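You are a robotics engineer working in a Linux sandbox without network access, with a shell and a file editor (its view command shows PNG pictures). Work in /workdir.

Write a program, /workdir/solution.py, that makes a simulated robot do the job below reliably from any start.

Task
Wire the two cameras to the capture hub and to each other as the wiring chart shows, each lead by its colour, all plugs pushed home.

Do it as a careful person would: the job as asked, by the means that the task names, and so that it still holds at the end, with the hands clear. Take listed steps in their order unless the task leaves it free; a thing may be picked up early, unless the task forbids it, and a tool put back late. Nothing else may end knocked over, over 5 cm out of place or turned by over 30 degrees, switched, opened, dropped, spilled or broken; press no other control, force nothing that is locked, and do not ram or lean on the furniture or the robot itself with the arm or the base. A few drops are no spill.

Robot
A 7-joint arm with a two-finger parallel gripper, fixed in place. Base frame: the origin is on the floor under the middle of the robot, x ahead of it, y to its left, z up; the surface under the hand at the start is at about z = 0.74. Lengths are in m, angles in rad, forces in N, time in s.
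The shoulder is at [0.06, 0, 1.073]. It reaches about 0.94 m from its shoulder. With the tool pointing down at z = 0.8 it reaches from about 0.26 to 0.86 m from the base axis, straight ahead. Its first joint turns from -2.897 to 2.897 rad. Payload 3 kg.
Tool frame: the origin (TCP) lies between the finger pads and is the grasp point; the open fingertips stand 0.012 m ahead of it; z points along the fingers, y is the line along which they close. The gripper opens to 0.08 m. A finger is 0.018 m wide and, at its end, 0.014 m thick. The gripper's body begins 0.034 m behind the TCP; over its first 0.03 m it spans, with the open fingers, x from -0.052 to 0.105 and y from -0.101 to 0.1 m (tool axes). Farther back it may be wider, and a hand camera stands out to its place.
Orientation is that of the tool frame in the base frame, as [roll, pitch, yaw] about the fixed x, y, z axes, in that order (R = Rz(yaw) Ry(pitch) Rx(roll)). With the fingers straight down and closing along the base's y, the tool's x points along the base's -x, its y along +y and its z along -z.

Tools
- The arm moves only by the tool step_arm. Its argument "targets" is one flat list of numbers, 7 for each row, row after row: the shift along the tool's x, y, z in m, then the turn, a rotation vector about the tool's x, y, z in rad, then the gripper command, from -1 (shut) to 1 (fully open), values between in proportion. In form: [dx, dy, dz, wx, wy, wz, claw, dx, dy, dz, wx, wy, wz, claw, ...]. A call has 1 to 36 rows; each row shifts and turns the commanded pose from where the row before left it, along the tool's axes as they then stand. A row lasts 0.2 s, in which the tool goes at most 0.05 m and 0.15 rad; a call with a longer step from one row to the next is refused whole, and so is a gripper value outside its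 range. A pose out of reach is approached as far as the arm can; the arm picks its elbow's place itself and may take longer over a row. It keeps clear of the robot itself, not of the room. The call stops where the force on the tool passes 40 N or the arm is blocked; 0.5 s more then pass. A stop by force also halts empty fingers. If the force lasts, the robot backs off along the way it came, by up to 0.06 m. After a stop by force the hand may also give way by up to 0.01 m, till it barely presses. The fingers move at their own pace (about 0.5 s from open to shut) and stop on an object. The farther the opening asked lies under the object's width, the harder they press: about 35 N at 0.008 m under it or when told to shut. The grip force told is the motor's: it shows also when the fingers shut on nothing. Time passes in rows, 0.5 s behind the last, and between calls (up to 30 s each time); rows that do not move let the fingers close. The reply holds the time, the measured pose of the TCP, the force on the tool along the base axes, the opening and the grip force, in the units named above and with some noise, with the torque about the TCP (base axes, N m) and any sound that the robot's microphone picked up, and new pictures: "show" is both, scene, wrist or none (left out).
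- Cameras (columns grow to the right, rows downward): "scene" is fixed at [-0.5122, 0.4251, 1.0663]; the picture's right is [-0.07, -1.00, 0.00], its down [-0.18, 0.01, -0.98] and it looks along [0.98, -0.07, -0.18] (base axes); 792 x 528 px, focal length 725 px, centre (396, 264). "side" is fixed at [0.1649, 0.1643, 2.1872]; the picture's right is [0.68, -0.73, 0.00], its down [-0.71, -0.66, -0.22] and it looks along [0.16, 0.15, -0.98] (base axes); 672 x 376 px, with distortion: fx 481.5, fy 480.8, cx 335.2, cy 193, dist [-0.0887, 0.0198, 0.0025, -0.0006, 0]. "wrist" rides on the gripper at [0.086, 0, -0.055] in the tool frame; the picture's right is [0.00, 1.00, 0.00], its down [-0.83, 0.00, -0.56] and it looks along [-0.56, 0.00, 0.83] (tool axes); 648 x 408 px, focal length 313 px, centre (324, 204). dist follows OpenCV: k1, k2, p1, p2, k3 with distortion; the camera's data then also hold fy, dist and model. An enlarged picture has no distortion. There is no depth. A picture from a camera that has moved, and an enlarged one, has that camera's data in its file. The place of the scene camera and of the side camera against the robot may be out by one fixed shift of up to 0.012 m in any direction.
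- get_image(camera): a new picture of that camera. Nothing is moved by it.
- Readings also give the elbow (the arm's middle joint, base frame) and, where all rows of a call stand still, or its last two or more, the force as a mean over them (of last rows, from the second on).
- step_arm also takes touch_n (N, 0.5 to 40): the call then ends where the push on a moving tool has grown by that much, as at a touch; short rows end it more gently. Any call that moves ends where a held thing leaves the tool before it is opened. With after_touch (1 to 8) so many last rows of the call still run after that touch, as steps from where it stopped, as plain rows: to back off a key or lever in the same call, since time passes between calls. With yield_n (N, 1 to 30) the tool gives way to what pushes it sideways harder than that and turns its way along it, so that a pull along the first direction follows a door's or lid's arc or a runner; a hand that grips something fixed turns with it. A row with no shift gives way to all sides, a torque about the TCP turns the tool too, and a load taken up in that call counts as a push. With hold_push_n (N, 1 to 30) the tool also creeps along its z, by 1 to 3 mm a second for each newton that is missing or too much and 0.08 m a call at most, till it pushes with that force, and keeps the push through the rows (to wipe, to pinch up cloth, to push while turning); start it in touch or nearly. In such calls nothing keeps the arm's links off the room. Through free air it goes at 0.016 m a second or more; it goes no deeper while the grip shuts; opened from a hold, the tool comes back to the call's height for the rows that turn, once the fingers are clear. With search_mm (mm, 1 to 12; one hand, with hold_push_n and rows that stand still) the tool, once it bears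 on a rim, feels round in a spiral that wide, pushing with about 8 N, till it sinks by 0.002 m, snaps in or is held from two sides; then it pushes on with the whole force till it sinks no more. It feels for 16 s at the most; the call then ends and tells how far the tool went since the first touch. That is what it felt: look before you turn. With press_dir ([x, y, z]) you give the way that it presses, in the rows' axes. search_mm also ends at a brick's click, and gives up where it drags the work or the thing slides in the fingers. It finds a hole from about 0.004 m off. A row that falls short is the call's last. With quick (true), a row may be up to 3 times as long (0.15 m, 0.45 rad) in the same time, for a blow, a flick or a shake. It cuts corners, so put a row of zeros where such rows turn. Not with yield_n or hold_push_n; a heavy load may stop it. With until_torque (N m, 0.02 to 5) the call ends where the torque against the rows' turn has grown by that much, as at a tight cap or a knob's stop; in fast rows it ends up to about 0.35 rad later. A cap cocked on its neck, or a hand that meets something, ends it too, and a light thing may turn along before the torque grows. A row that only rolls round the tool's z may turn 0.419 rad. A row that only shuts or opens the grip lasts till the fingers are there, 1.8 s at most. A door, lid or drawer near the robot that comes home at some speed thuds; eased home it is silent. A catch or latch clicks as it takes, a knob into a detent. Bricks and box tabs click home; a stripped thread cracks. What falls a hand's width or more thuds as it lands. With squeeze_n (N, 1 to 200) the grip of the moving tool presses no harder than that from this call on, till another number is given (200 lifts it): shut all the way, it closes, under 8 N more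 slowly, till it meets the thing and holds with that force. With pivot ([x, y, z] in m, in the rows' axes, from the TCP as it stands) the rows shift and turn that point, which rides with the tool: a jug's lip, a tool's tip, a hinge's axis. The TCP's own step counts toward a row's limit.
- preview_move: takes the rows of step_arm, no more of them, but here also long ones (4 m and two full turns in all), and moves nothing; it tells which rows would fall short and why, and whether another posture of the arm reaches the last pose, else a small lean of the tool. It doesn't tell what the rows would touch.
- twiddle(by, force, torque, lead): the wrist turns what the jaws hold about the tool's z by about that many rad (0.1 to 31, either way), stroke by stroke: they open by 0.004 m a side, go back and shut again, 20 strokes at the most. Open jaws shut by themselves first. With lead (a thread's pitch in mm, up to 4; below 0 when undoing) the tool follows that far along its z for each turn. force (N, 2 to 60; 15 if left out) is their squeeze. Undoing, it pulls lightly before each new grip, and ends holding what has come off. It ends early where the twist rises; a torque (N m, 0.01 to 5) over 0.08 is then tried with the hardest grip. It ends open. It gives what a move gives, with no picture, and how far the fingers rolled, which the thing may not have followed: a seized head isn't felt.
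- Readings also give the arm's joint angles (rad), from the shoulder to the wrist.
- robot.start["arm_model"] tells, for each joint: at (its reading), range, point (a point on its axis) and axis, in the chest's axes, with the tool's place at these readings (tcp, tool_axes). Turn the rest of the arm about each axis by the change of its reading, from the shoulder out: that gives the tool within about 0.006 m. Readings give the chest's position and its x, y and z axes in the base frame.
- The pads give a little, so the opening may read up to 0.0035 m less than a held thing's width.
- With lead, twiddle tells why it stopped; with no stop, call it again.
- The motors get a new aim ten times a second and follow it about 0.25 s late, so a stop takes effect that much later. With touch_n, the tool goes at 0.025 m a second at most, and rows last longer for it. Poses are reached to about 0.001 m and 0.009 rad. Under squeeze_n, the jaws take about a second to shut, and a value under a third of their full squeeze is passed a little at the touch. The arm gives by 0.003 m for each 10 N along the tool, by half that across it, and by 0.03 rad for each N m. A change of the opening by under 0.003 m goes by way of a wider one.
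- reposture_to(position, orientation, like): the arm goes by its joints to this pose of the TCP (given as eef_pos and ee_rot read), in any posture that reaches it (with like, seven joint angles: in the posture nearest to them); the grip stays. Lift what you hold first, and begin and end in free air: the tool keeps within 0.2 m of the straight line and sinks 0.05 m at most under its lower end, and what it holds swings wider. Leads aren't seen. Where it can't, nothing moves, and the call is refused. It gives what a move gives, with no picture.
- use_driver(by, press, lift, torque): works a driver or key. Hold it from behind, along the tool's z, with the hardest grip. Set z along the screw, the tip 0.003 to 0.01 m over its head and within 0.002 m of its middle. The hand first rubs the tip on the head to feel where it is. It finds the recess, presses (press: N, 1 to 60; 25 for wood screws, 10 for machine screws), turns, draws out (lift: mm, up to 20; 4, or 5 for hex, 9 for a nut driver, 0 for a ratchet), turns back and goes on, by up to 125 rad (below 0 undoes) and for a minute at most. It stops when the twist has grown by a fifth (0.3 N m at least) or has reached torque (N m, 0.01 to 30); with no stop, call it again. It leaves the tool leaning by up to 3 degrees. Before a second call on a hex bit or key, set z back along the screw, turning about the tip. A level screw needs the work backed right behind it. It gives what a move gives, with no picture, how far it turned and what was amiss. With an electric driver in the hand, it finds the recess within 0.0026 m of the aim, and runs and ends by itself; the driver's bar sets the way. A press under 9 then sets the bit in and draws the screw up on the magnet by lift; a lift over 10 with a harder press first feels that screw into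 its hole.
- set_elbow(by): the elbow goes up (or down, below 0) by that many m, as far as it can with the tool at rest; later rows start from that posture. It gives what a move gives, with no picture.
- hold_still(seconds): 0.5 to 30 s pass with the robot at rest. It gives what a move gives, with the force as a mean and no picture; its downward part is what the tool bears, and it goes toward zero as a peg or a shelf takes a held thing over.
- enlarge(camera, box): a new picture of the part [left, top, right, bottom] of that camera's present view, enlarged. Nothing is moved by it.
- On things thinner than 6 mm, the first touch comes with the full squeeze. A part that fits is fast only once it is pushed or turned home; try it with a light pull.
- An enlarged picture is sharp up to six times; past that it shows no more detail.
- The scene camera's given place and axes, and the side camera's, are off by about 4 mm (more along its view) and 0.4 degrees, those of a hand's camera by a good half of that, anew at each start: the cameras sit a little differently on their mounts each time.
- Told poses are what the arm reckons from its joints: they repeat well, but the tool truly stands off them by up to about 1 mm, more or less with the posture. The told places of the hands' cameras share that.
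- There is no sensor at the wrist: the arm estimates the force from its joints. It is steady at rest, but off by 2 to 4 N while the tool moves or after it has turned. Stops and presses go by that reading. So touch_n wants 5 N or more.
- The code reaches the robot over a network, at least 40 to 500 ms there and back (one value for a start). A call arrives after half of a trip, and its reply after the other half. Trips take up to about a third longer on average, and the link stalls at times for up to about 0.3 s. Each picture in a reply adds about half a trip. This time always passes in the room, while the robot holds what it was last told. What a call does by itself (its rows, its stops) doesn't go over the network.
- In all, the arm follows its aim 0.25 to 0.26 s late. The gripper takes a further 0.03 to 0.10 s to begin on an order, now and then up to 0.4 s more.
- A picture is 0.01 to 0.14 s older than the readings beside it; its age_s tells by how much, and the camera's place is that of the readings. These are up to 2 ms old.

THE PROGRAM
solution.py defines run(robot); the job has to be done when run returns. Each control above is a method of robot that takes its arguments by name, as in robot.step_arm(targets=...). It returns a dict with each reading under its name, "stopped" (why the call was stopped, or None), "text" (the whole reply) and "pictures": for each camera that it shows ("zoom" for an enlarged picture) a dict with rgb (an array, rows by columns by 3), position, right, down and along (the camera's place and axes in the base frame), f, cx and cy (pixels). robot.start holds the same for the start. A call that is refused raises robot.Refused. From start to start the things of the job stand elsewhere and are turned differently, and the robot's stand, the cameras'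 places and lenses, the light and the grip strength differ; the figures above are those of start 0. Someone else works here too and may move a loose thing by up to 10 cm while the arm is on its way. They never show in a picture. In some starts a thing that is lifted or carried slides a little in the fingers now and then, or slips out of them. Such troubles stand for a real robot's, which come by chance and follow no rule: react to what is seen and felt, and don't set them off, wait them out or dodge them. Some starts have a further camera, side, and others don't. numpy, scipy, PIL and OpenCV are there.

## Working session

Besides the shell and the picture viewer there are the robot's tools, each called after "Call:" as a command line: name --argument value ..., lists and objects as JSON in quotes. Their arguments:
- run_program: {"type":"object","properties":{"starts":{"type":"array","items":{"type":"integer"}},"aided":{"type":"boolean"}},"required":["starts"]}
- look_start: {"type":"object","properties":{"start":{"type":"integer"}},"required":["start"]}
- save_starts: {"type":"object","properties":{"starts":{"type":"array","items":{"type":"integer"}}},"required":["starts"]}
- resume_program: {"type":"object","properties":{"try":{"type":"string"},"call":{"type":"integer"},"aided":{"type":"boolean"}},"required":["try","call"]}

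Start 0 reads:
t: 0.0
eef_pos: [0.3631, 0.3219, 1.0459]
ee_rot: [3.141, 0.002, 3.14]
wrist_force: [0.0, 0.0, 0.0]
torque: [0.0, 0.0, 0.0]
width: 0.08
grasp_force: 0.0
joint angles: [0.81, -0.286, 0.005, 2.452, 0.002, 0.976, 0.817]
elbow: [0.0532, -0.0069, 1.399]
chest position: [0.0, 0.0001, 1.0731]
chest axes: [[1.0, 0.0, 0.0], [0.0, 1.0, 0.0], [0.0, 0.0, 1.0]]
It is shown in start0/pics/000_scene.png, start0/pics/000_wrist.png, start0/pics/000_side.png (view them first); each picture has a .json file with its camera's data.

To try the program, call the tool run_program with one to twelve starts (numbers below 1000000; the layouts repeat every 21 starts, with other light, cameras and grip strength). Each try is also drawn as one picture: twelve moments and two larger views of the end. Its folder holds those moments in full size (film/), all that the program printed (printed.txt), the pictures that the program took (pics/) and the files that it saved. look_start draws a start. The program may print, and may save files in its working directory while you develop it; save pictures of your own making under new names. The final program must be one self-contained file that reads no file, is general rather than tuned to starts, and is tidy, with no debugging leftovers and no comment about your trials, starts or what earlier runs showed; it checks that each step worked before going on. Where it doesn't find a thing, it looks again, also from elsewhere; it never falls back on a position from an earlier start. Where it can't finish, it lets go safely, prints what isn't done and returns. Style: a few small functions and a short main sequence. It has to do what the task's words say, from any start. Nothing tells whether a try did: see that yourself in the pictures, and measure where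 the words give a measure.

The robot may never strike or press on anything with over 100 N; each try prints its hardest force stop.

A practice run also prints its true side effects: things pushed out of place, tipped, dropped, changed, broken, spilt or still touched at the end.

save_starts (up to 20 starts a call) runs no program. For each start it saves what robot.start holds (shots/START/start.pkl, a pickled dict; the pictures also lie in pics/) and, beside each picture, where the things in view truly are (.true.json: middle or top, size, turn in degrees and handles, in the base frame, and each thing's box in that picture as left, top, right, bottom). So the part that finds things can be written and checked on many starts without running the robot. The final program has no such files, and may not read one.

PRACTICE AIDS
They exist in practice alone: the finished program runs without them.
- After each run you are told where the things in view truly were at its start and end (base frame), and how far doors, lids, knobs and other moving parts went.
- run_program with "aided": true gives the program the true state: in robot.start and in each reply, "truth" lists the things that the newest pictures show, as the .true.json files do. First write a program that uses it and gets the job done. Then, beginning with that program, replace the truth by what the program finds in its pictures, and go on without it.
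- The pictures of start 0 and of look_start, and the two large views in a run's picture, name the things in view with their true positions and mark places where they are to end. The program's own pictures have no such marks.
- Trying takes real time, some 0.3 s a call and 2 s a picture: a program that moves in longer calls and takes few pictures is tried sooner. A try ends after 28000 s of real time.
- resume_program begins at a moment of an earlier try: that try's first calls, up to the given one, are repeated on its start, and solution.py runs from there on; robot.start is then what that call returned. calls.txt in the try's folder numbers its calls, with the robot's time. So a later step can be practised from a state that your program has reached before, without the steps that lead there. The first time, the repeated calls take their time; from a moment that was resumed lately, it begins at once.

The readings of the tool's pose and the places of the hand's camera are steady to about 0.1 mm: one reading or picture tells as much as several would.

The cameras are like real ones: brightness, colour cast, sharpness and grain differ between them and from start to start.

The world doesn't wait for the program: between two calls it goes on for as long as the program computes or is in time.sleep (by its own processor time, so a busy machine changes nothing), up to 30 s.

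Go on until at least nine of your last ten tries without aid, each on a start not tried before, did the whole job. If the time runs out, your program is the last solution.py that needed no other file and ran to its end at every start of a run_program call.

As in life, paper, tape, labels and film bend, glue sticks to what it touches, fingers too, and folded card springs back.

```bash
cd /workdir; ls -laR . | head -50; for f in start0/pics/*.json; do echo $f; cat $f; echo; done; nproc; free -g; python3 -c "import numpy, scipy, cv2, PIL; print(numpy.__version__, scipy.__version__, cv2.__version__, PIL.__version__)"
```

```text
.:
total 16
drwxr-xr-x  4 agent agent 4096 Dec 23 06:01 .
drwxr-xr-x 22 root  root  4096 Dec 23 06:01 ..
drwxr-xr-x  2 agent agent 4096 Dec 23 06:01 pics
drwxr-xr-x  3 agent agent 4096 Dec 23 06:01 start0

./pics:
total 8
drwxr-xr-x 2 agent agent 4096 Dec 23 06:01 .
drwxr-xr-x 4 agent agent 4096 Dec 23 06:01 ..

./start0:
total 12
drwxr-xr-x 3 agent agent 4096 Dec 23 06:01 .
drwxr-xr-x 4 agent agent 4096 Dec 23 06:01 ..
drwxr-xr-x 2 agent agent 4096 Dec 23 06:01 pics

./start0/pics:
total 1464
drwxr-xr-x 2 agent agent   4096 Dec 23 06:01 .
drwxr-xr-x 3 agent agent   4096 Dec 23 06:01 ..
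-rw-r--r-- 1 agent agent    200 Jan  1  1970 000_scene.json
-rw-r--r-- 1 agent agent 699105 Jan  1  1970 000_scene.png
-rw-r--r-- 1 agent agent    276 Jan  1  1970 000_side.json
-rw-r--r-- 1 agent agent 421632 Jan  1  1970 000_side.png
-rw-r--r-- 1 agent agent    195 Jan  1  1970 000_wrist.json
-rw-r--r-- 1 agent agent 354012 Jan  1  1970 000_wrist.png
start0/pics/000_scene.json
{"position": [-0.5122, 0.4251, 1.0663], "right": [-0.0675, -0.9977, 0.0], "down": [-0.1838, 0.0124, -0.9829], "along": [0.9806, -0.0663, -0.1842], "f": 725.3, "cx": 396.0, "cy": 264.0, "age_s": 0.044}
start0/pics/000_side.json
{"position": [0.1649, 0.1643, 2.1872], "right": [0.6811, -0.7321, 0.0], "down": [-0.7146, -0.6648, -0.2179], "along": [0.1595, 0.1484, -0.976], "f": 481.5, "cx": 335.2, "cy": 193.0, "fy": 480.8, "dist": [-0.0887, 0.0198, 0.0025, -0.0006, 0], "model": "radial", "age_s": 0.039}
start0/pics/000_wrist.json
{"position": [0.2768, 0.3216, 1.1001], "right": [0.0025, 1.0, -0.0003], "down": [0.8258, -0.0019, 0.564], "along": [0.564, -0.0017, -0.8258], "f": 313.2, "cx": 324.0, "cy": 204.0, "age_s": 0.027}
2
               total        used        free      shared  buff/cache   available
Mem:               3           0           3           0           0           3
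Swap:              0           0           0
2.3.5 1.16.1 4.12.0 12.3.0
```

View /workdir/start0/pics/000_scene.png

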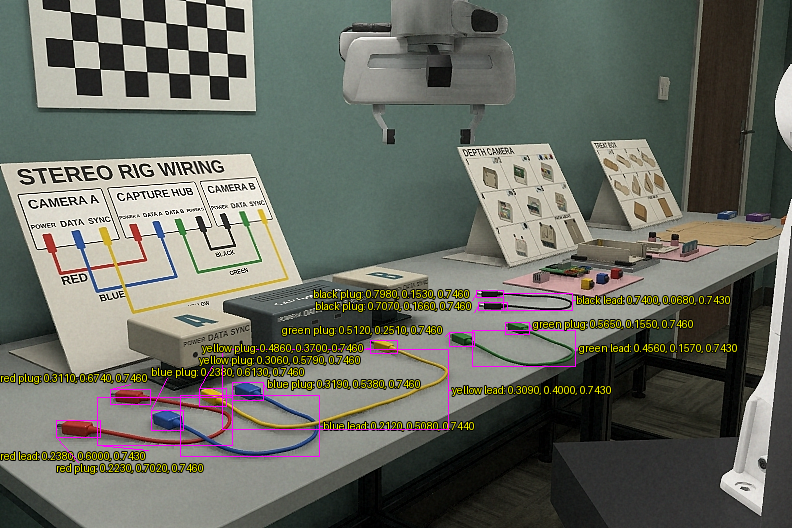

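View /workdir/start0/pics/000_wrist.png

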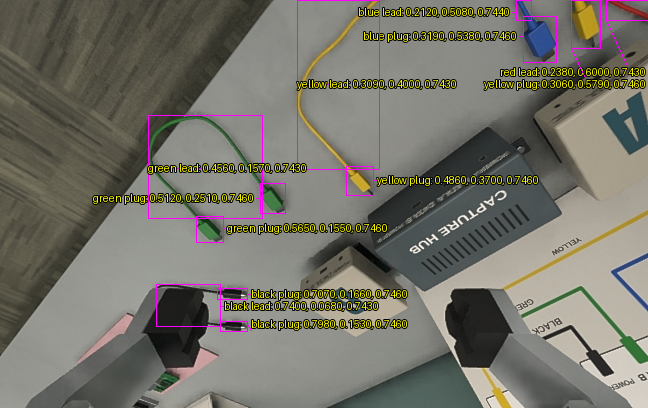

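View /workdir/start0/pics/000_side.png

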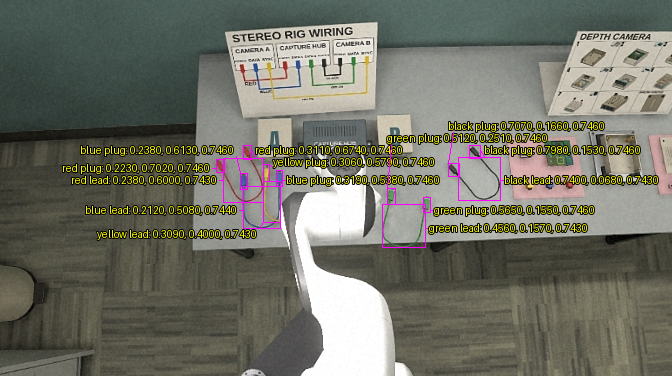

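Call:
save_starts --starts '[0,1,2,3,4,5,6,7,8,9,10,11,12,13,14,15,16,17,18,19]'

```text
shots/0: start.pkl, pics/000_scene.true.json, pics/000_wrist.true.json, pics/000_side.true.json
shots/1: start.pkl, pics/000_scene.true.json, pics/000_wrist.true.json, pics/000_side.true.json
shots/2: start.pkl, pics/000_scene.true.json, pics/000_wrist.true.json, pics/000_side.true.json
shots/3: start.pkl, pics/000_scene.true.json, pics/000_wrist.true.json, pics/000_side.true.json
shots/4: start.pkl, pics/000_scene.true.json, pics/000_wrist.true.json, pics/000_side.true.json
shots/5: start.pkl, pics/000_scene.true.json, pics/000_wrist.true.json, pics/000_side.true.json
shots/6: start.pkl, pics/000_scene.true.json, pics/000_wrist.true.json, pics/000_side.true.json
shots/7: start.pkl, pics/000_scene.true.json, pics/000_wrist.true.json, pics/000_side.true.json
shots/8: start.pkl, pics/000_scene.true.json, pics/000_wrist.true.json, pics/000_side.true.json
shots/9: start.pkl, pics/000_scene.true.json, pics/000_wrist.true.json, pics/000_side.true.json
shots/10: start.pkl, pics/000_scene.true.json, pics/000_wrist.true.json, pics/000_side.true.json
shots/11: start.pkl, pics/000_scene.true.json, pics/000_wrist.true.json, pics/000_side.true.json
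shots/12: start.pkl, pics/000_scene.true.json, pics/000_wrist.true.json, pics/000_side.true.json
shots/13: start.pkl, pics/000_scene.true.json, pics/000_wrist.true.json, pics/000_side.true.json
shots/14: start.pkl, pics/000_scene.true.json, pics/000_wrist.true.json, pics/000_side.true.json
shots/15: start.pkl, pics/000_scene.true.json, pics/000_wrist.true.json, pics/000_side.true.json
shots/16: start.pkl, pics/000_scene.true.json, pics/000_wrist.true.json, pics/000_side.true.json
shots/17: start.pkl, pics/000_scene.true.json, pics/000_wrist.true.json, pics/000_side.true.json
shots/18: start.pkl, pics/000_scene.true.json, pics/000_wrist.true.json, pics/000_side.true.json
shots/19: start.pkl, pics/000_scene.true.json, pics/000_wrist.true.json, pics/000_side.true.json
```

```bash
cd /workdir; ls -R shots/0; python3 -c "
import pickle, numpy as np
d=pickle.load(open('shots/0/start.pkl','rb'))
def show(d,ind=0):
    for k,v in d.items():
        if isinstance(v,dict):
            print(' '*ind+k+':'); show(v,ind+2)
        elif isinstance(v,np.ndarray) and v.size>30: print(' '*ind+k,v.shape,v.dtype)
        else: print(' '*ind+k,repr(v))
show(d)
"; cat shots/0/pics/000_scene.true.json
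```

```text
shots/0:
pics
start.pkl

shots/0/pics:
000_scene.json
000_scene.png
000_scene.true.json
000_side.json
000_side.png
000_side.true.json
000_wrist.json
000_wrist.png
000_wrist.true.json
stopped None
text 't: 0.0\neef_pos: [0.3631, 0.3219, 1.0459]\nee_rot: [3.141, 0.002, 3.14]\nwrist_force: [0.0, 0.0, 0.0]\ntorque: [0.0, 0.0, 0.0]\nwidth: 0.08\ngrasp_force: 0.0\njoint angles: [0.81, -0.286, 0.005, 2.452, 0.002, 0.976, 0.817]\nelbow: [0.0532, -0.0069, 1.399]\nchest position: [0.0, 0.0001, 1.0731]\nchest axes: [[1.0, 0.0, 0.0], [0.0, 1.0, 0.0], [0.0, 0.0, 1.0]]'
t 0.0
eef_pos [0.3631, 0.3219, 1.0459]
ee_rot [3.141, 0.002, 3.14]
wrist_force [0.0, 0.0, 0.0]
torque [0.0, 0.0, 0.0]
width 0.08
grasp_force 0.0
joint angles [0.81, -0.286, 0.005, 2.452, 0.002, 0.976, 0.817]
elbow [0.0532, -0.0069, 1.399]
chest position [0.0, 0.0001, 1.0731]
chest axes [[1.0, 0.0, 0.0], [0.0, 1.0, 0.0], [0.0, 0.0, 1.0]]
pictures:
  scene:
    position array([-0.5122,  0.4251,  1.0663])
    right array([-0.0675, -0.9977,  0.    ])
    down array([-0.1838,  0.0124, -0.9829])
    along array([ 0.9806, -0.0663, -0.1842])
    f 725.3
    cx 396.0
    cy 264.0
    age_s 0.044
    rgb (528, 792, 3) uint8
  wrist:
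    position array([0.2768, 0.3216, 1.1001])
    right array([ 2.5e-03,  1.0e+00, -3.0e-04])
    down array([ 0.8258, -0.0019,  0.564 ])
    along array([ 0.564 , -0.0017, -0.8258])
    f 313.2
    cx 324.0
    cy 204.0
    age_s 0.027
    rgb (408, 648, 3) uint8
  side:
    position array([0.1649, 0.1643, 2.1872])
    right array([ 0.6811, -0.7321,  0.    ])
    down array([-0.7146, -0.6648, -0.2179])
    along array([ 0.1595,  0.1484, -0.976 ])
    f 481.5
    cx 335.2
    cy 193.0
    fy 480.8
    dist array([-0.0887,  0.0198,  0.0025, -0.0006,  0.    ])
    model 'radial'
    age_s 0.039
    rgb (376, 672, 3) uint8
arm_model:
  at [0.81036, -0.28676, 0.00524, 2.45166, 0.0014, 0.97564, 0.81594]
  range [[-2.86234, 2.86234], [-1.72788, 1.72788], [-2.86234, 2.86234], [0.10472, 3.03687], [-2.86234, 2.86234], [-0.57596, 3.12414], [-3.64774, 2.07694]]
  point [[0.06, 0.0, 0.0], [0.06, 0.0, 0.0], [-0.0016, -0.0648, 0.3031], [0.0526, -0.0071, 0.3264], [0.3026, 0.258, 0.1799], [0.3026, 0.258, 0.1799], [0.3631, 0.3221, 0.073]]
  axis [[0.0, 0.0, 1.0], [-0.7245, 0.6893, 0.0], [-0.195, -0.205, 0.9591], [-0.728, 0.6856, -0.0015], [0.5688, 0.6027, -0.5597], [-0.7274, 0.6862, -0.0003], [0.001, 0.0006, -1.0]]
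  slides [False, False, False, False, False, False, False]
  tcp [0.3632, 0.3221, -0.027]
  tool_axes [[-1.0, 0.0014, -0.001], [0.0014, 1.0, 0.0006], [0.001, 0.0006, -1.0]]
{"time_s": 0.0, "things": [{"name": "red lead", "centre": [0.238, 0.6, 0.743], "corners": [[0.195, 0.569, 0.742], [0.255, 0.552, 0.742], [0.304, 0.652, 0.746], [0.216, 0.68, 0.746]], "top_z": 0.746, "box": [97, 397, 232, 445]}, {"name": "red plug", "centre": [0.223, 0.702, 0.746], "size": [0.013, 0.012, 0.05], "yaw": -18.0, "tilt": 90, "foot_top_z": [0.74, 0.752], "box": [56, 420, 100, 437]}, {"name": "red plug", "centre": [0.311, 0.674, 0.746], "size": [0.013, 0.012, 0.05], "yaw": -18.0, "tilt": 90, "foot_top_z": [0.74, 0.752], "box": [110, 389, 150, 404]}, {"name": "blue lead", "centre": [0.212, 0.508, 0.744], "corners": [[0.158, 0.513, 0.743], [0.21, 0.454, 0.742], [0.303, 0.523, 0.746], [0.223, 0.597, 0.747]], "top_z": 0.747, "box": [180, 395, 319, 456]}, {"name": "blue plug", "centre": [0.238, 0.613, 0.746], "size": [0.018, 0.012, 0.049], "yaw": -44.0, "tilt": 88, "foot_top_z": [0.74, 0.753], "box": [151, 410, 183, 430]}, {"name": "blue plug", "centre": [0.319, 0.538, 0.746], "size": [0.018, 0.012, 0.049], "yaw": -46.0, "tilt": 90, "foot_top_z": [0.74, 0.752], "box": [232, 382, 263, 400]}, {"name": "yellow lead", "centre": [0.309, 0.4, 0.743], "corners": [[0.382, 0.293, 0.742], [0.467, 0.354, 0.746], [0.287, 0.563, 0.746], [0.213, 0.484, 0.745]], "top_z": 0.746, "box": [222, 349, 448, 429]}, {"name": "yellow plug", "centre": [0.306, 0.579, 0.746], "size": [0.013, 0.012, 0.054], "yaw": -50.0, "tilt": 90, "foot_top_z": [0.74, 0.752], "box": [199, 388, 226, 406]}, {"name": "yellow plug", "centre": [0.486, 0.37, 0.746], "size": [0.013, 0.012, 0.054], "yaw": -49.0, "tilt": 90, "foot_top_z": [0.74, 0.752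], "box": [370, 340, 397, 353]}, {"name": "green lead", "centre": [0.456, 0.157, 0.743], "corners": [[0.451, 0.103, 0.742], [0.546, 0.144, 0.746], [0.493, 0.24, 0.746], [0.402, 0.179, 0.742]], "top_z": 0.746, "box": [472, 330, 575, 366]}, {"name": "green plug", "centre": [0.512, 0.251, 0.746], "size": [0.018, 0.012, 0.049], "yaw": -61.0, "tilt": 90, "foot_top_z": [0.74, 0.752], "box": [449, 332, 474, 346]}, {"name": "green plug", "centre": [0.565, 0.155, 0.746], "size": [0.018, 0.012, 0.049], "yaw": -61.0, "tilt": 90, "foot_top_z": [0.74, 0.752], "box": [505, 322, 529, 334]}, {"name": "black lead", "centre": [0.74, 0.068, 0.743], "corners": [[0.697, 0.039, 0.742], [0.768, 0.027, 0.742], [0.795, 0.131, 0.746], [0.704, 0.144, 0.746]], "top_z": 0.746, "box": [503, 293, 572, 310]}, {"name": "black plug", "centre": [0.707, 0.166, 0.746], "size": [0.013, 0.012, 0.05], "yaw": -8.0, "tilt": 90, "foot_top_z": [0.74, 0.752], "box": [478, 302, 507, 310]}, {"name": "black plug", "centre": [0.798, 0.153, 0.746], "size": [0.013, 0.012, 0.05], "yaw": -8.0, "tilt": 90, "foot_top_z": [0.74, 0.752], "box": [476, 290, 503, 297]}]}
```

Call:
save_starts --starts '[20,21,22,23,24,25,26,27,28,29,30,31,32,33,34,35,36,37,38,39]'

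```text
shots/20: start.pkl, pics/000_scene.true.json, pics/000_wrist.true.json, pics/000_side.true.json
shots/21: start.pkl, pics/000_scene.true.json, pics/000_wrist.true.json, pics/000_side.true.json
shots/22: start.pkl, pics/000_scene.true.json, pics/000_wrist.true.json, pics/000_side.true.json
shots/23: start.pkl, pics/000_scene.true.json, pics/000_wrist.true.json, pics/000_side.true.json
shots/24: start.pkl, pics/000_scene.true.json, pics/000_wrist.true.json, pics/000_side.true.json
shots/25: start.pkl, pics/000_scene.true.json, pics/000_wrist.true.json, pics/000_side.true.json
shots/26: start.pkl, pics/000_scene.true.json, pics/000_wrist.true.json, pics/000_side.true.json
shots/27: start.pkl, pics/000_scene.true.json, pics/000_wrist.true.json, pics/000_side.true.json
shots/28: start.pkl, pics/000_scene.true.json, pics/000_wrist.true.json, pics/000_side.true.json
shots/29: start.pkl, pics/000_scene.true.json, pics/000_wrist.true.json, pics/000_side.true.json
shots/30: start.pkl, pics/000_scene.true.json, pics/000_wrist.true.json, pics/000_side.true.json
shots/31: start.pkl, pics/000_scene.true.json, pics/000_wrist.true.json, pics/000_side.true.json
shots/32: start.pkl, pics/000_scene.true.json, pics/000_wrist.true.json, pics/000_side.true.json
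shots/33: start.pkl, pics/000_scene.true.json, pics/000_wrist.true.json, pics/000_side.true.json
shots/34: start.pkl, pics/000_scene.true.json, pics/000_wrist.true.json, pics/000_side.true.json
shots/35: start.pkl, pics/000_scene.true.json, pics/000_wrist.true.json, pics/000_side.true.json
shots/36: start.pkl, pics/000_scene.true.json, pics/000_wrist.true.json, pics/000_side.true.json
shots/37: start.pkl, pics/000_scene.true.json, pics/000_wrist.true.json, pics/000_side.true.json
shots/38: start.pkl, pics/000_scene.true.json, pics/000_wrist.true.json, pics/000_side.true.json
shots/39: start.pkl, pics/000_scene.true.json, pics/000_wrist.true.json, pics/000_side.true.json
```

```bash
cd /workdir; mkdir -p tmp; cat > tmp/mont.py <<'E'
import pickle, numpy as np, cv2, sys
def load(s): return pickle.load(open(f'/workdir/shots/{s}/start.pkl','rb'))
def mont(ims, cols, w=None):
    h=max(i.shape[0] for i in ims); ww=max(i.shape[1] for i in ims)
    rows=(len(ims)+cols-1)//cols
    M=np.zeros((rows*h,cols*ww,3),np.uint8)
    for k,i in enumerate(ims):
        M[k//cols*h:k//cols*h+i.shape[0],k%cols*ww:k%cols*ww+i.shape[1]]=i
    return M
if __name__=='__main__':
    cam=sys.argv[1]; ss=[int(a) for a in sys.argv[4:]]
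    ims=[]
    for s in ss:
        d=load(s)
        if cam in d['pictures']:
            im=d['pictures'][cam]['rgb'][...,::-1].copy()
            cv2.putText(im,str(s),(5,25),0,0.9,(0,255,255),2); ims.append(im)
    cv2.imwrite(sys.argv[2],mont(ims,int(sys.argv[3])))
E
python3 tmp/mont.py scene tmp/a.png 2 0 1 2 3 4 5
python3 tmp/mont.py wrist tmp/b.png 3 0 1 2 3 4 5 6 7 8
python3 - <<'E'
import sys; sys.path.insert(0,'/workdir/tmp')
from mont import *
for s in range(40):
    d=load(s); p=d['pictures']
    print(s,d['eef_pos'],d['ee_rot'],d['chest position'],{k:(v['rgb'].shape[:2],v['f'],np.round(v['position'],2).tolist(),'dist' in v) for k,v in p.items()})
E
```

```text
0 [0.3631, 0.3219, 1.0459] [3.141, 0.002, 3.14] [0.0, 0.0001, 1.0731] {'scene': ((528, 792), 725.3, [-0.51, 0.43, 1.07], False), 'wrist': ((408, 648), 313.2, [0.28, 0.32, 1.1], False), 'side': ((376, 672), 481.5, [0.16, 0.16, 2.19], True)}
1 [0.433, 0.2205, 1.0091] [3.141, 0.0, -3.14] [-0.0, 0.0002, 1.073] {'scene': ((528, 792), 605.5, [0.92, -0.24, 1.13], False), 'wrist': ((408, 648), 313.2, [0.35, 0.22, 1.06], False), 'side': ((376, 672), 379.5, [0.41, 0.27, 1.83], True)}
2 [-0.0034, 0.4451, 1.0653] [3.141, 0.0, 3.142] [0.0, 0.0002, 1.0731] {'scene': ((528, 792), 633.7, [0.46, -0.15, 1.64], False), 'wrist': ((408, 648), 313.2, [-0.09, 0.45, 1.12], False), 'side': ((376, 672), 467.4, [-0.11, 0.39, 2.15], True)}
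3 [0.203, 0.3666, 1.1171] [-3.141, 0.0, -3.141] [0.0001, 0.0, 1.0731] {'scene': ((528, 792), 677.8, [-0.45, 0.59, 1.06], False), 'wrist': ((408, 648), 313.2, [0.12, 0.37, 1.17], False), 'side': ((376, 672), 352.0, [0.56, 0.15, 1.79], True)}
4 [0.136, 0.4399, 1.0847] [3.14, -0.002, -3.141] [0.0, -0.0001, 1.0731] {'scene': ((528, 792), 706.8, [0.65, -0.38, 1.29], False), 'wrist': ((408, 648), 313.2, [0.05, 0.44, 1.14], False), 'side': ((376, 672), 425.5, [0.34, 0.14, 1.83], True)}
5 [0.3052, 0.4692, 1.1114] [3.141, 0.0, -3.142] [-0.0001, -0.0001, 1.0729] {'scene': ((528, 792), 649.2, [0.48, -0.21, 1.59], False), 'wrist': ((408, 648), 313.2, [0.22, 0.47, 1.17], False), 'side': ((376, 672), 364.8, [0.5, 0.55, 1.86], True)}
6 [0.3478, 0.3383, 1.0916] [-3.142, 0.0, 3.142] [0.0002, 0.0, 1.073] {'scene': ((528, 792), 700.1, [-0.3, 0.83, 1.14], False), 'wrist': ((408, 648), 313.2, [0.26, 0.34, 1.15], False), 'side': ((376, 672), 392.0, [0.48, 0.02, 1.8], True)}
7 [0.0349, 0.4005, 1.1152] [3.139, 0.0, 3.14] [0.0001, 0.0002, 1.0729] {'scene': ((528, 792), 698.9, [0.52, -0.43, 1.32], False), 'wrist': ((408, 648), 313.2, [-0.05, 0.4, 1.17], False), 'side': ((376, 672), 343.9, [-0.03, 0.52, 1.81], True)}
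8 [0.1951, 0.3672, 1.1111] [3.141, 0.0, 3.142] [-0.0, -0.0001, 1.0729] {'scene': ((528, 792), 725.3, [-0.38, 0.78, 1.08], False), 'wrist': ((408, 648), 313.2, [0.11, 0.37, 1.17], False), 'side': ((376, 672), 336.4, [0.15, 0.5, 1.82], True)}
9 [-0.0235, 0.4664, 1.0112] [3.141, 0.0, 3.141] [0.0001, 0.0001, 1.073] {'scene': ((528, 792), 725.3, [-0.44, 0.69, 1.89], False), 'wrist': ((408, 648), 313.2, [-0.11, 0.47, 1.07], False), 'side': ((376, 672), 397.2, [0.31, 0.11, 1.81], True)}
10 [0.112, 0.4491, 1.0696] [3.14, 0.0, -3.141] [0.0, -0.0001, 1.073] {'scene': ((528, 792), 687.7, [0.68, -0.28, 1.24], False), 'wrist': ((408, 648), 313.2, [0.03, 0.45, 1.12], False), 'side': ((376, 672), 366.0, [0.28, 0.4, 1.84], True)}
11 [0.4686, 0.1257, 1.0192] [-3.141, 0.0, 3.141] [-0.0, 0.0001, 1.0729] {'scene': ((528, 792), 725.3, [-0.3, 0.81, 1.12], False), 'wrist': ((408, 648), 313.2, [0.38, 0.12, 1.07], False), 'side': ((376, 672), 421.8, [0.33, 0.26, 1.83], True)}
12 [0.3971, 0.1039, 1.0811] [-3.14, 0.002, -3.14] [0.0, -0.0001, 1.073] {'scene': ((528, 792), 543.1, [-0.22, 0.66, 1.48], False), 'wrist': ((408, 648), 313.2, [0.31, 0.1, 1.14], False), 'side': ((376, 672), 365.5, [0.38, 0.28, 1.84], True)}
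13 [0.4623, 0.0386, 1.0679] [-3.141, 0.0, -3.142] [0.0, -0.0001, 1.0728] {'scene': ((528, 792), 725.3, [-0.6, 0.65, 1.68], False), 'wrist': ((408, 648), 313.2, [0.38, 0.04, 1.12], False), 'side': ((376, 672), 335.4, [0.12, 0.42, 1.84], True)}
14 [0.1602, 0.4805, 1.0087] [3.141, 0.0, -3.141] [-0.0, -0.0, 1.073] {'scene': ((528, 792), 725.3, [-0.56, 0.64, 1.09], False), 'wrist': ((408, 648), 313.2, [0.08, 0.48, 1.06], False), 'side': ((376, 672), 392.6, [0.29, 0.14, 1.85], True)}
15 [0.2336, 0.4057, 1.1061] [-3.14, 0.0, -3.142] [-0.0001, 0.0, 1.0729] {'scene': ((528, 792), 672.1, [0.78, -0.46, 1.08], False), 'wrist': ((408, 648), 313.2, [0.15, 0.41, 1.16], False), 'side': ((376, 672), 422.0, [0.53, 0.03, 1.78], True)}
16 [0.1725, 0.4183, 1.0796] [-3.141, 0.0, -3.14] [0.0001, -0.0, 1.073] {'scene': ((528, 792), 697.8, [0.98, -0.3, 1.08], False), 'wrist': ((408, 648), 313.2, [0.09, 0.42, 1.13], False), 'side': ((376, 672), 423.9, [0.28, 0.36, 1.87], True)}
17 [0.3678, 0.3163, 1.0825] [3.14, 0.0, -3.142] [-0.0, 0.0001, 1.0728] {'scene': ((528, 792), 577.6, [-0.22, 0.47, 1.53], False), 'wrist': ((408, 648), 313.2, [0.28, 0.32, 1.14], False), 'side': ((376, 672), 363.7, [0.36, 0.27, 1.84], True)}
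18 [0.0257, 0.4988, 1.1172] [-3.142, 0.0, -3.142] [0.0001, 0.0001, 1.0729] {'scene': ((528, 792), 663.8, [-0.45, 0.68, 1.25], False), 'wrist': ((408, 648), 313.2, [-0.06, 0.5, 1.17], False), 'side': ((376, 672), 337.3, [0.37, 0.31, 1.83], True)}
19 [0.4318, 0.3079, 1.1047] [3.141, 0.0, -3.142] [0.0001, -0.0001, 1.0729] {'scene': ((528, 792), 654.9, [-0.38, 0.8, 1.17], False), 'wrist': ((408, 648), 313.2, [0.35, 0.31, 1.16], False), 'side': ((376, 672), 398.1, [0.66, 0.49, 1.8], True)}
20 [0.3763, 0.3063, 1.0902] [3.142, 0.0, 3.141] [-0.0001, 0.0001, 1.073] {'scene': ((528, 792), 701.1, [-0.51, 0.39, 1.24], False), 'wrist': ((408, 648), 313.2, [0.29, 0.31, 1.14], False), 'side': ((376, 672), 332.8, [0.58, 0.38, 1.86], True)}
21 [0.1051, 0.392, 1.0956] [3.142, 0.0, -3.141] [0.0001, -0.0001, 1.0728] {'scene': ((528, 792), 725.3, [-0.51, 0.46, 1.07], False), 'wrist': ((408, 648), 313.2, [0.02, 0.39, 1.15], False), 'side': ((376, 672), 395.0, [0.37, -0.04, 1.8], True)}
22 [0.0439, 0.445, 1.0116] [-3.141, 0.0, 3.14] [0.0001, -0.0, 1.073] {'scene': ((528, 792), 687.0, [0.56, -0.4, 1.11], False), 'wrist': ((408, 648), 313.2, [-0.04, 0.45, 1.07], False), 'side': ((376, 672), 322.8, [0.05, 0.47, 1.79], True)}
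23 [0.0495, 0.4253, 1.0119] [-3.14, 0.0, 3.142] [-0.0, -0.0001, 1.0729] {'scene': ((528, 792), 692.1, [0.52, -0.34, 1.39], False), 'wrist': ((408, 648), 313.2, [-0.04, 0.43, 1.07], False), 'side': ((376, 672), 335.7, [0.15, 0.42, 1.86], True)}
24 [0.4782, 0.2095, 1.0135] [-3.14, 0.0, -3.138] [0.0, -0.0002, 1.0729] {'scene': ((528, 792), 528.2, [-0.13, 0.54, 1.65], False), 'wrist': ((408, 648), 313.2, [0.39, 0.21, 1.07], False), 'side': ((376, 672), 362.6, [0.44, 0.12, 1.79], True)}
25 [0.4194, 0.2436, 1.0383] [-3.141, 0.0, -3.141] [0.0001, 0.0, 1.073] {'scene': ((528, 792), 693.2, [0.52, -0.42, 1.27], False), 'wrist': ((408, 648), 313.2, [0.33, 0.24, 1.09], False), 'side': ((376, 672), 322.4, [0.02, 0.49, 1.82], True)}
26 [0.131, 0.3931, 1.0883] [-3.141, 0.0, 3.142] [0.0, -0.0001, 1.0731] {'scene': ((528, 792), 725.3, [-0.51, 0.49, 1.19], False), 'wrist': ((408, 648), 313.2, [0.05, 0.39, 1.14], False), 'side': ((376, 672), 363.5, [0.16, 0.42, 1.84], True)}
27 [0.4094, 0.1663, 1.1108] [3.142, 0.0, -3.141] [0.0001, 0.0001, 1.073] {'scene': ((528, 792), 725.3, [-0.41, 0.53, 1.18], False), 'wrist': ((408, 648), 313.2, [0.32, 0.17, 1.16], False), 'side': ((376, 672), 350.7, [0.35, 0.23, 1.84], True)}
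28 [0.3973, 0.1044, 1.0496] [3.141, -0.002, 3.141] [0.0, -0.0001, 1.073] {'scene': ((528, 792), 718.1, [-0.51, 0.86, 1.08], False), 'wrist': ((408, 648), 313.2, [0.31, 0.1, 1.1], False), 'side': ((376, 672), 344.0, [-0.03, 0.52, 1.81], True)}
29 [0.2188, 0.4005, 1.0509] [3.141, 0.0, -3.141] [-0.0001, 0.0002, 1.0731] {'scene': ((528, 792), 725.3, [-0.45, 0.48, 1.13], False), 'wrist': ((408, 648), 313.2, [0.13, 0.4, 1.1], False), 'side': ((376, 672), 336.4, [0.13, 0.49, 1.82], True)}
30 [-0.061, 0.4336, 1.1137] [3.141, 0.0, 3.141] [-0.0001, -0.0, 1.073] {'scene': ((528, 792), 637.7, [0.86, -0.34, 1.16], False), 'wrist': ((408, 648), 313.2, [-0.15, 0.43, 1.17], False), 'side': ((376, 672), 394.2, [0.3, 0.17, 1.83], True)}
31 [0.2995, 0.472, 1.0718] [3.141, 0.0, -3.14] [0.0001, -0.0001, 1.0729] {'scene': ((528, 792), 704.4, [0.55, -0.32, 1.25], False), 'wrist': ((408, 648), 313.2, [0.21, 0.47, 1.13], False), 'side': ((376, 672), 339.4, [0.45, 0.53, 1.85], True)}
32 [0.1931, 0.3515, 1.0908] [-3.14, 0.0, -3.14] [0.0, -0.0, 1.0729] {'scene': ((528, 792), 725.3, [-0.34, 0.71, 1.15], False), 'wrist': ((408, 648), 313.2, [0.11, 0.35, 1.15], False), 'side': ((376, 672), 419.2, [0.26, 0.2, 1.8], True)}
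33 [0.4025, 0.0805, 1.0839] [-3.142, -0.002, 3.141] [0.0, -0.0, 1.073] {'scene': ((528, 792), 621.6, [-0.22, 1.0, 1.09], False), 'wrist': ((408, 648), 313.2, [0.32, 0.08, 1.14], False), 'side': ((376, 672), 363.0, [0.5, 0.15, 1.82], True)}
34 [0.341, 0.4438, 1.0708] [-3.141, 0.0, -3.141] [-0.0002, 0.0001, 1.0731] {'scene': ((528, 792), 674.3, [-0.39, 0.75, 1.24], False), 'wrist': ((408, 648), 313.2, [0.26, 0.44, 1.12], False), 'side': ((376, 672), 393.1, [0.34, 0.73, 1.82], True)}
35 [0.3885, 0.165, 1.0384] [-3.14, 0.0, 3.141] [0.0002, -0.0, 1.0729] {'scene': ((528, 792), 706.5, [-0.47, 0.74, 1.29], False), 'wrist': ((408, 648), 313.2, [0.3, 0.16, 1.09], False), 'side': ((376, 672), 328.5, [0.06, 0.52, 1.84], True)}
36 [0.4561, 0.0334, 1.1139] [3.142, 0.0, -3.142] [0.0, 0.0001, 1.073] {'scene': ((528, 792), 642.9, [0.79, -0.44, 1.13], False), 'wrist': ((408, 648), 313.2, [0.37, 0.03, 1.17], False), 'side': ((376, 672), 334.2, [0.08, 0.47, 1.79], True)}
37 [0.1273, 0.4909, 1.0085] [3.141, 0.0, -3.141] [0.0002, -0.0, 1.073] {'scene': ((528, 792), 665.0, [0.99, -0.28, 1.13], False), 'wrist': ((408, 648), 313.2, [0.04, 0.49, 1.06], False), 'side': ((376, 672), 404.9, [0.32, 0.28, 1.86], True)}
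38 [0.4691, 0.2047, 1.0442] [3.141, -0.002, -3.14] [-0.0, 0.0002, 1.073] {'scene': ((528, 792), 640.2, [-0.32, 0.73, 1.26], False), 'wrist': ((408, 648), 313.2, [0.38, 0.2, 1.1], False), 'side': ((376, 672), 346.2, [0.46, 0.19, 1.83], True)}
39 [0.2019, 0.4065, 1.019] [3.141, 0.0, 3.141] [-0.0002, -0.0001, 1.073] {'scene': ((528, 792), 550.1, [0.39, -0.32, 1.49], False), 'wrist': ((408, 648), 313.2, [0.12, 0.41, 1.07], False), 'side': ((376, 672), 402.0, [0.51, 0.71, 1.76], True)}
```

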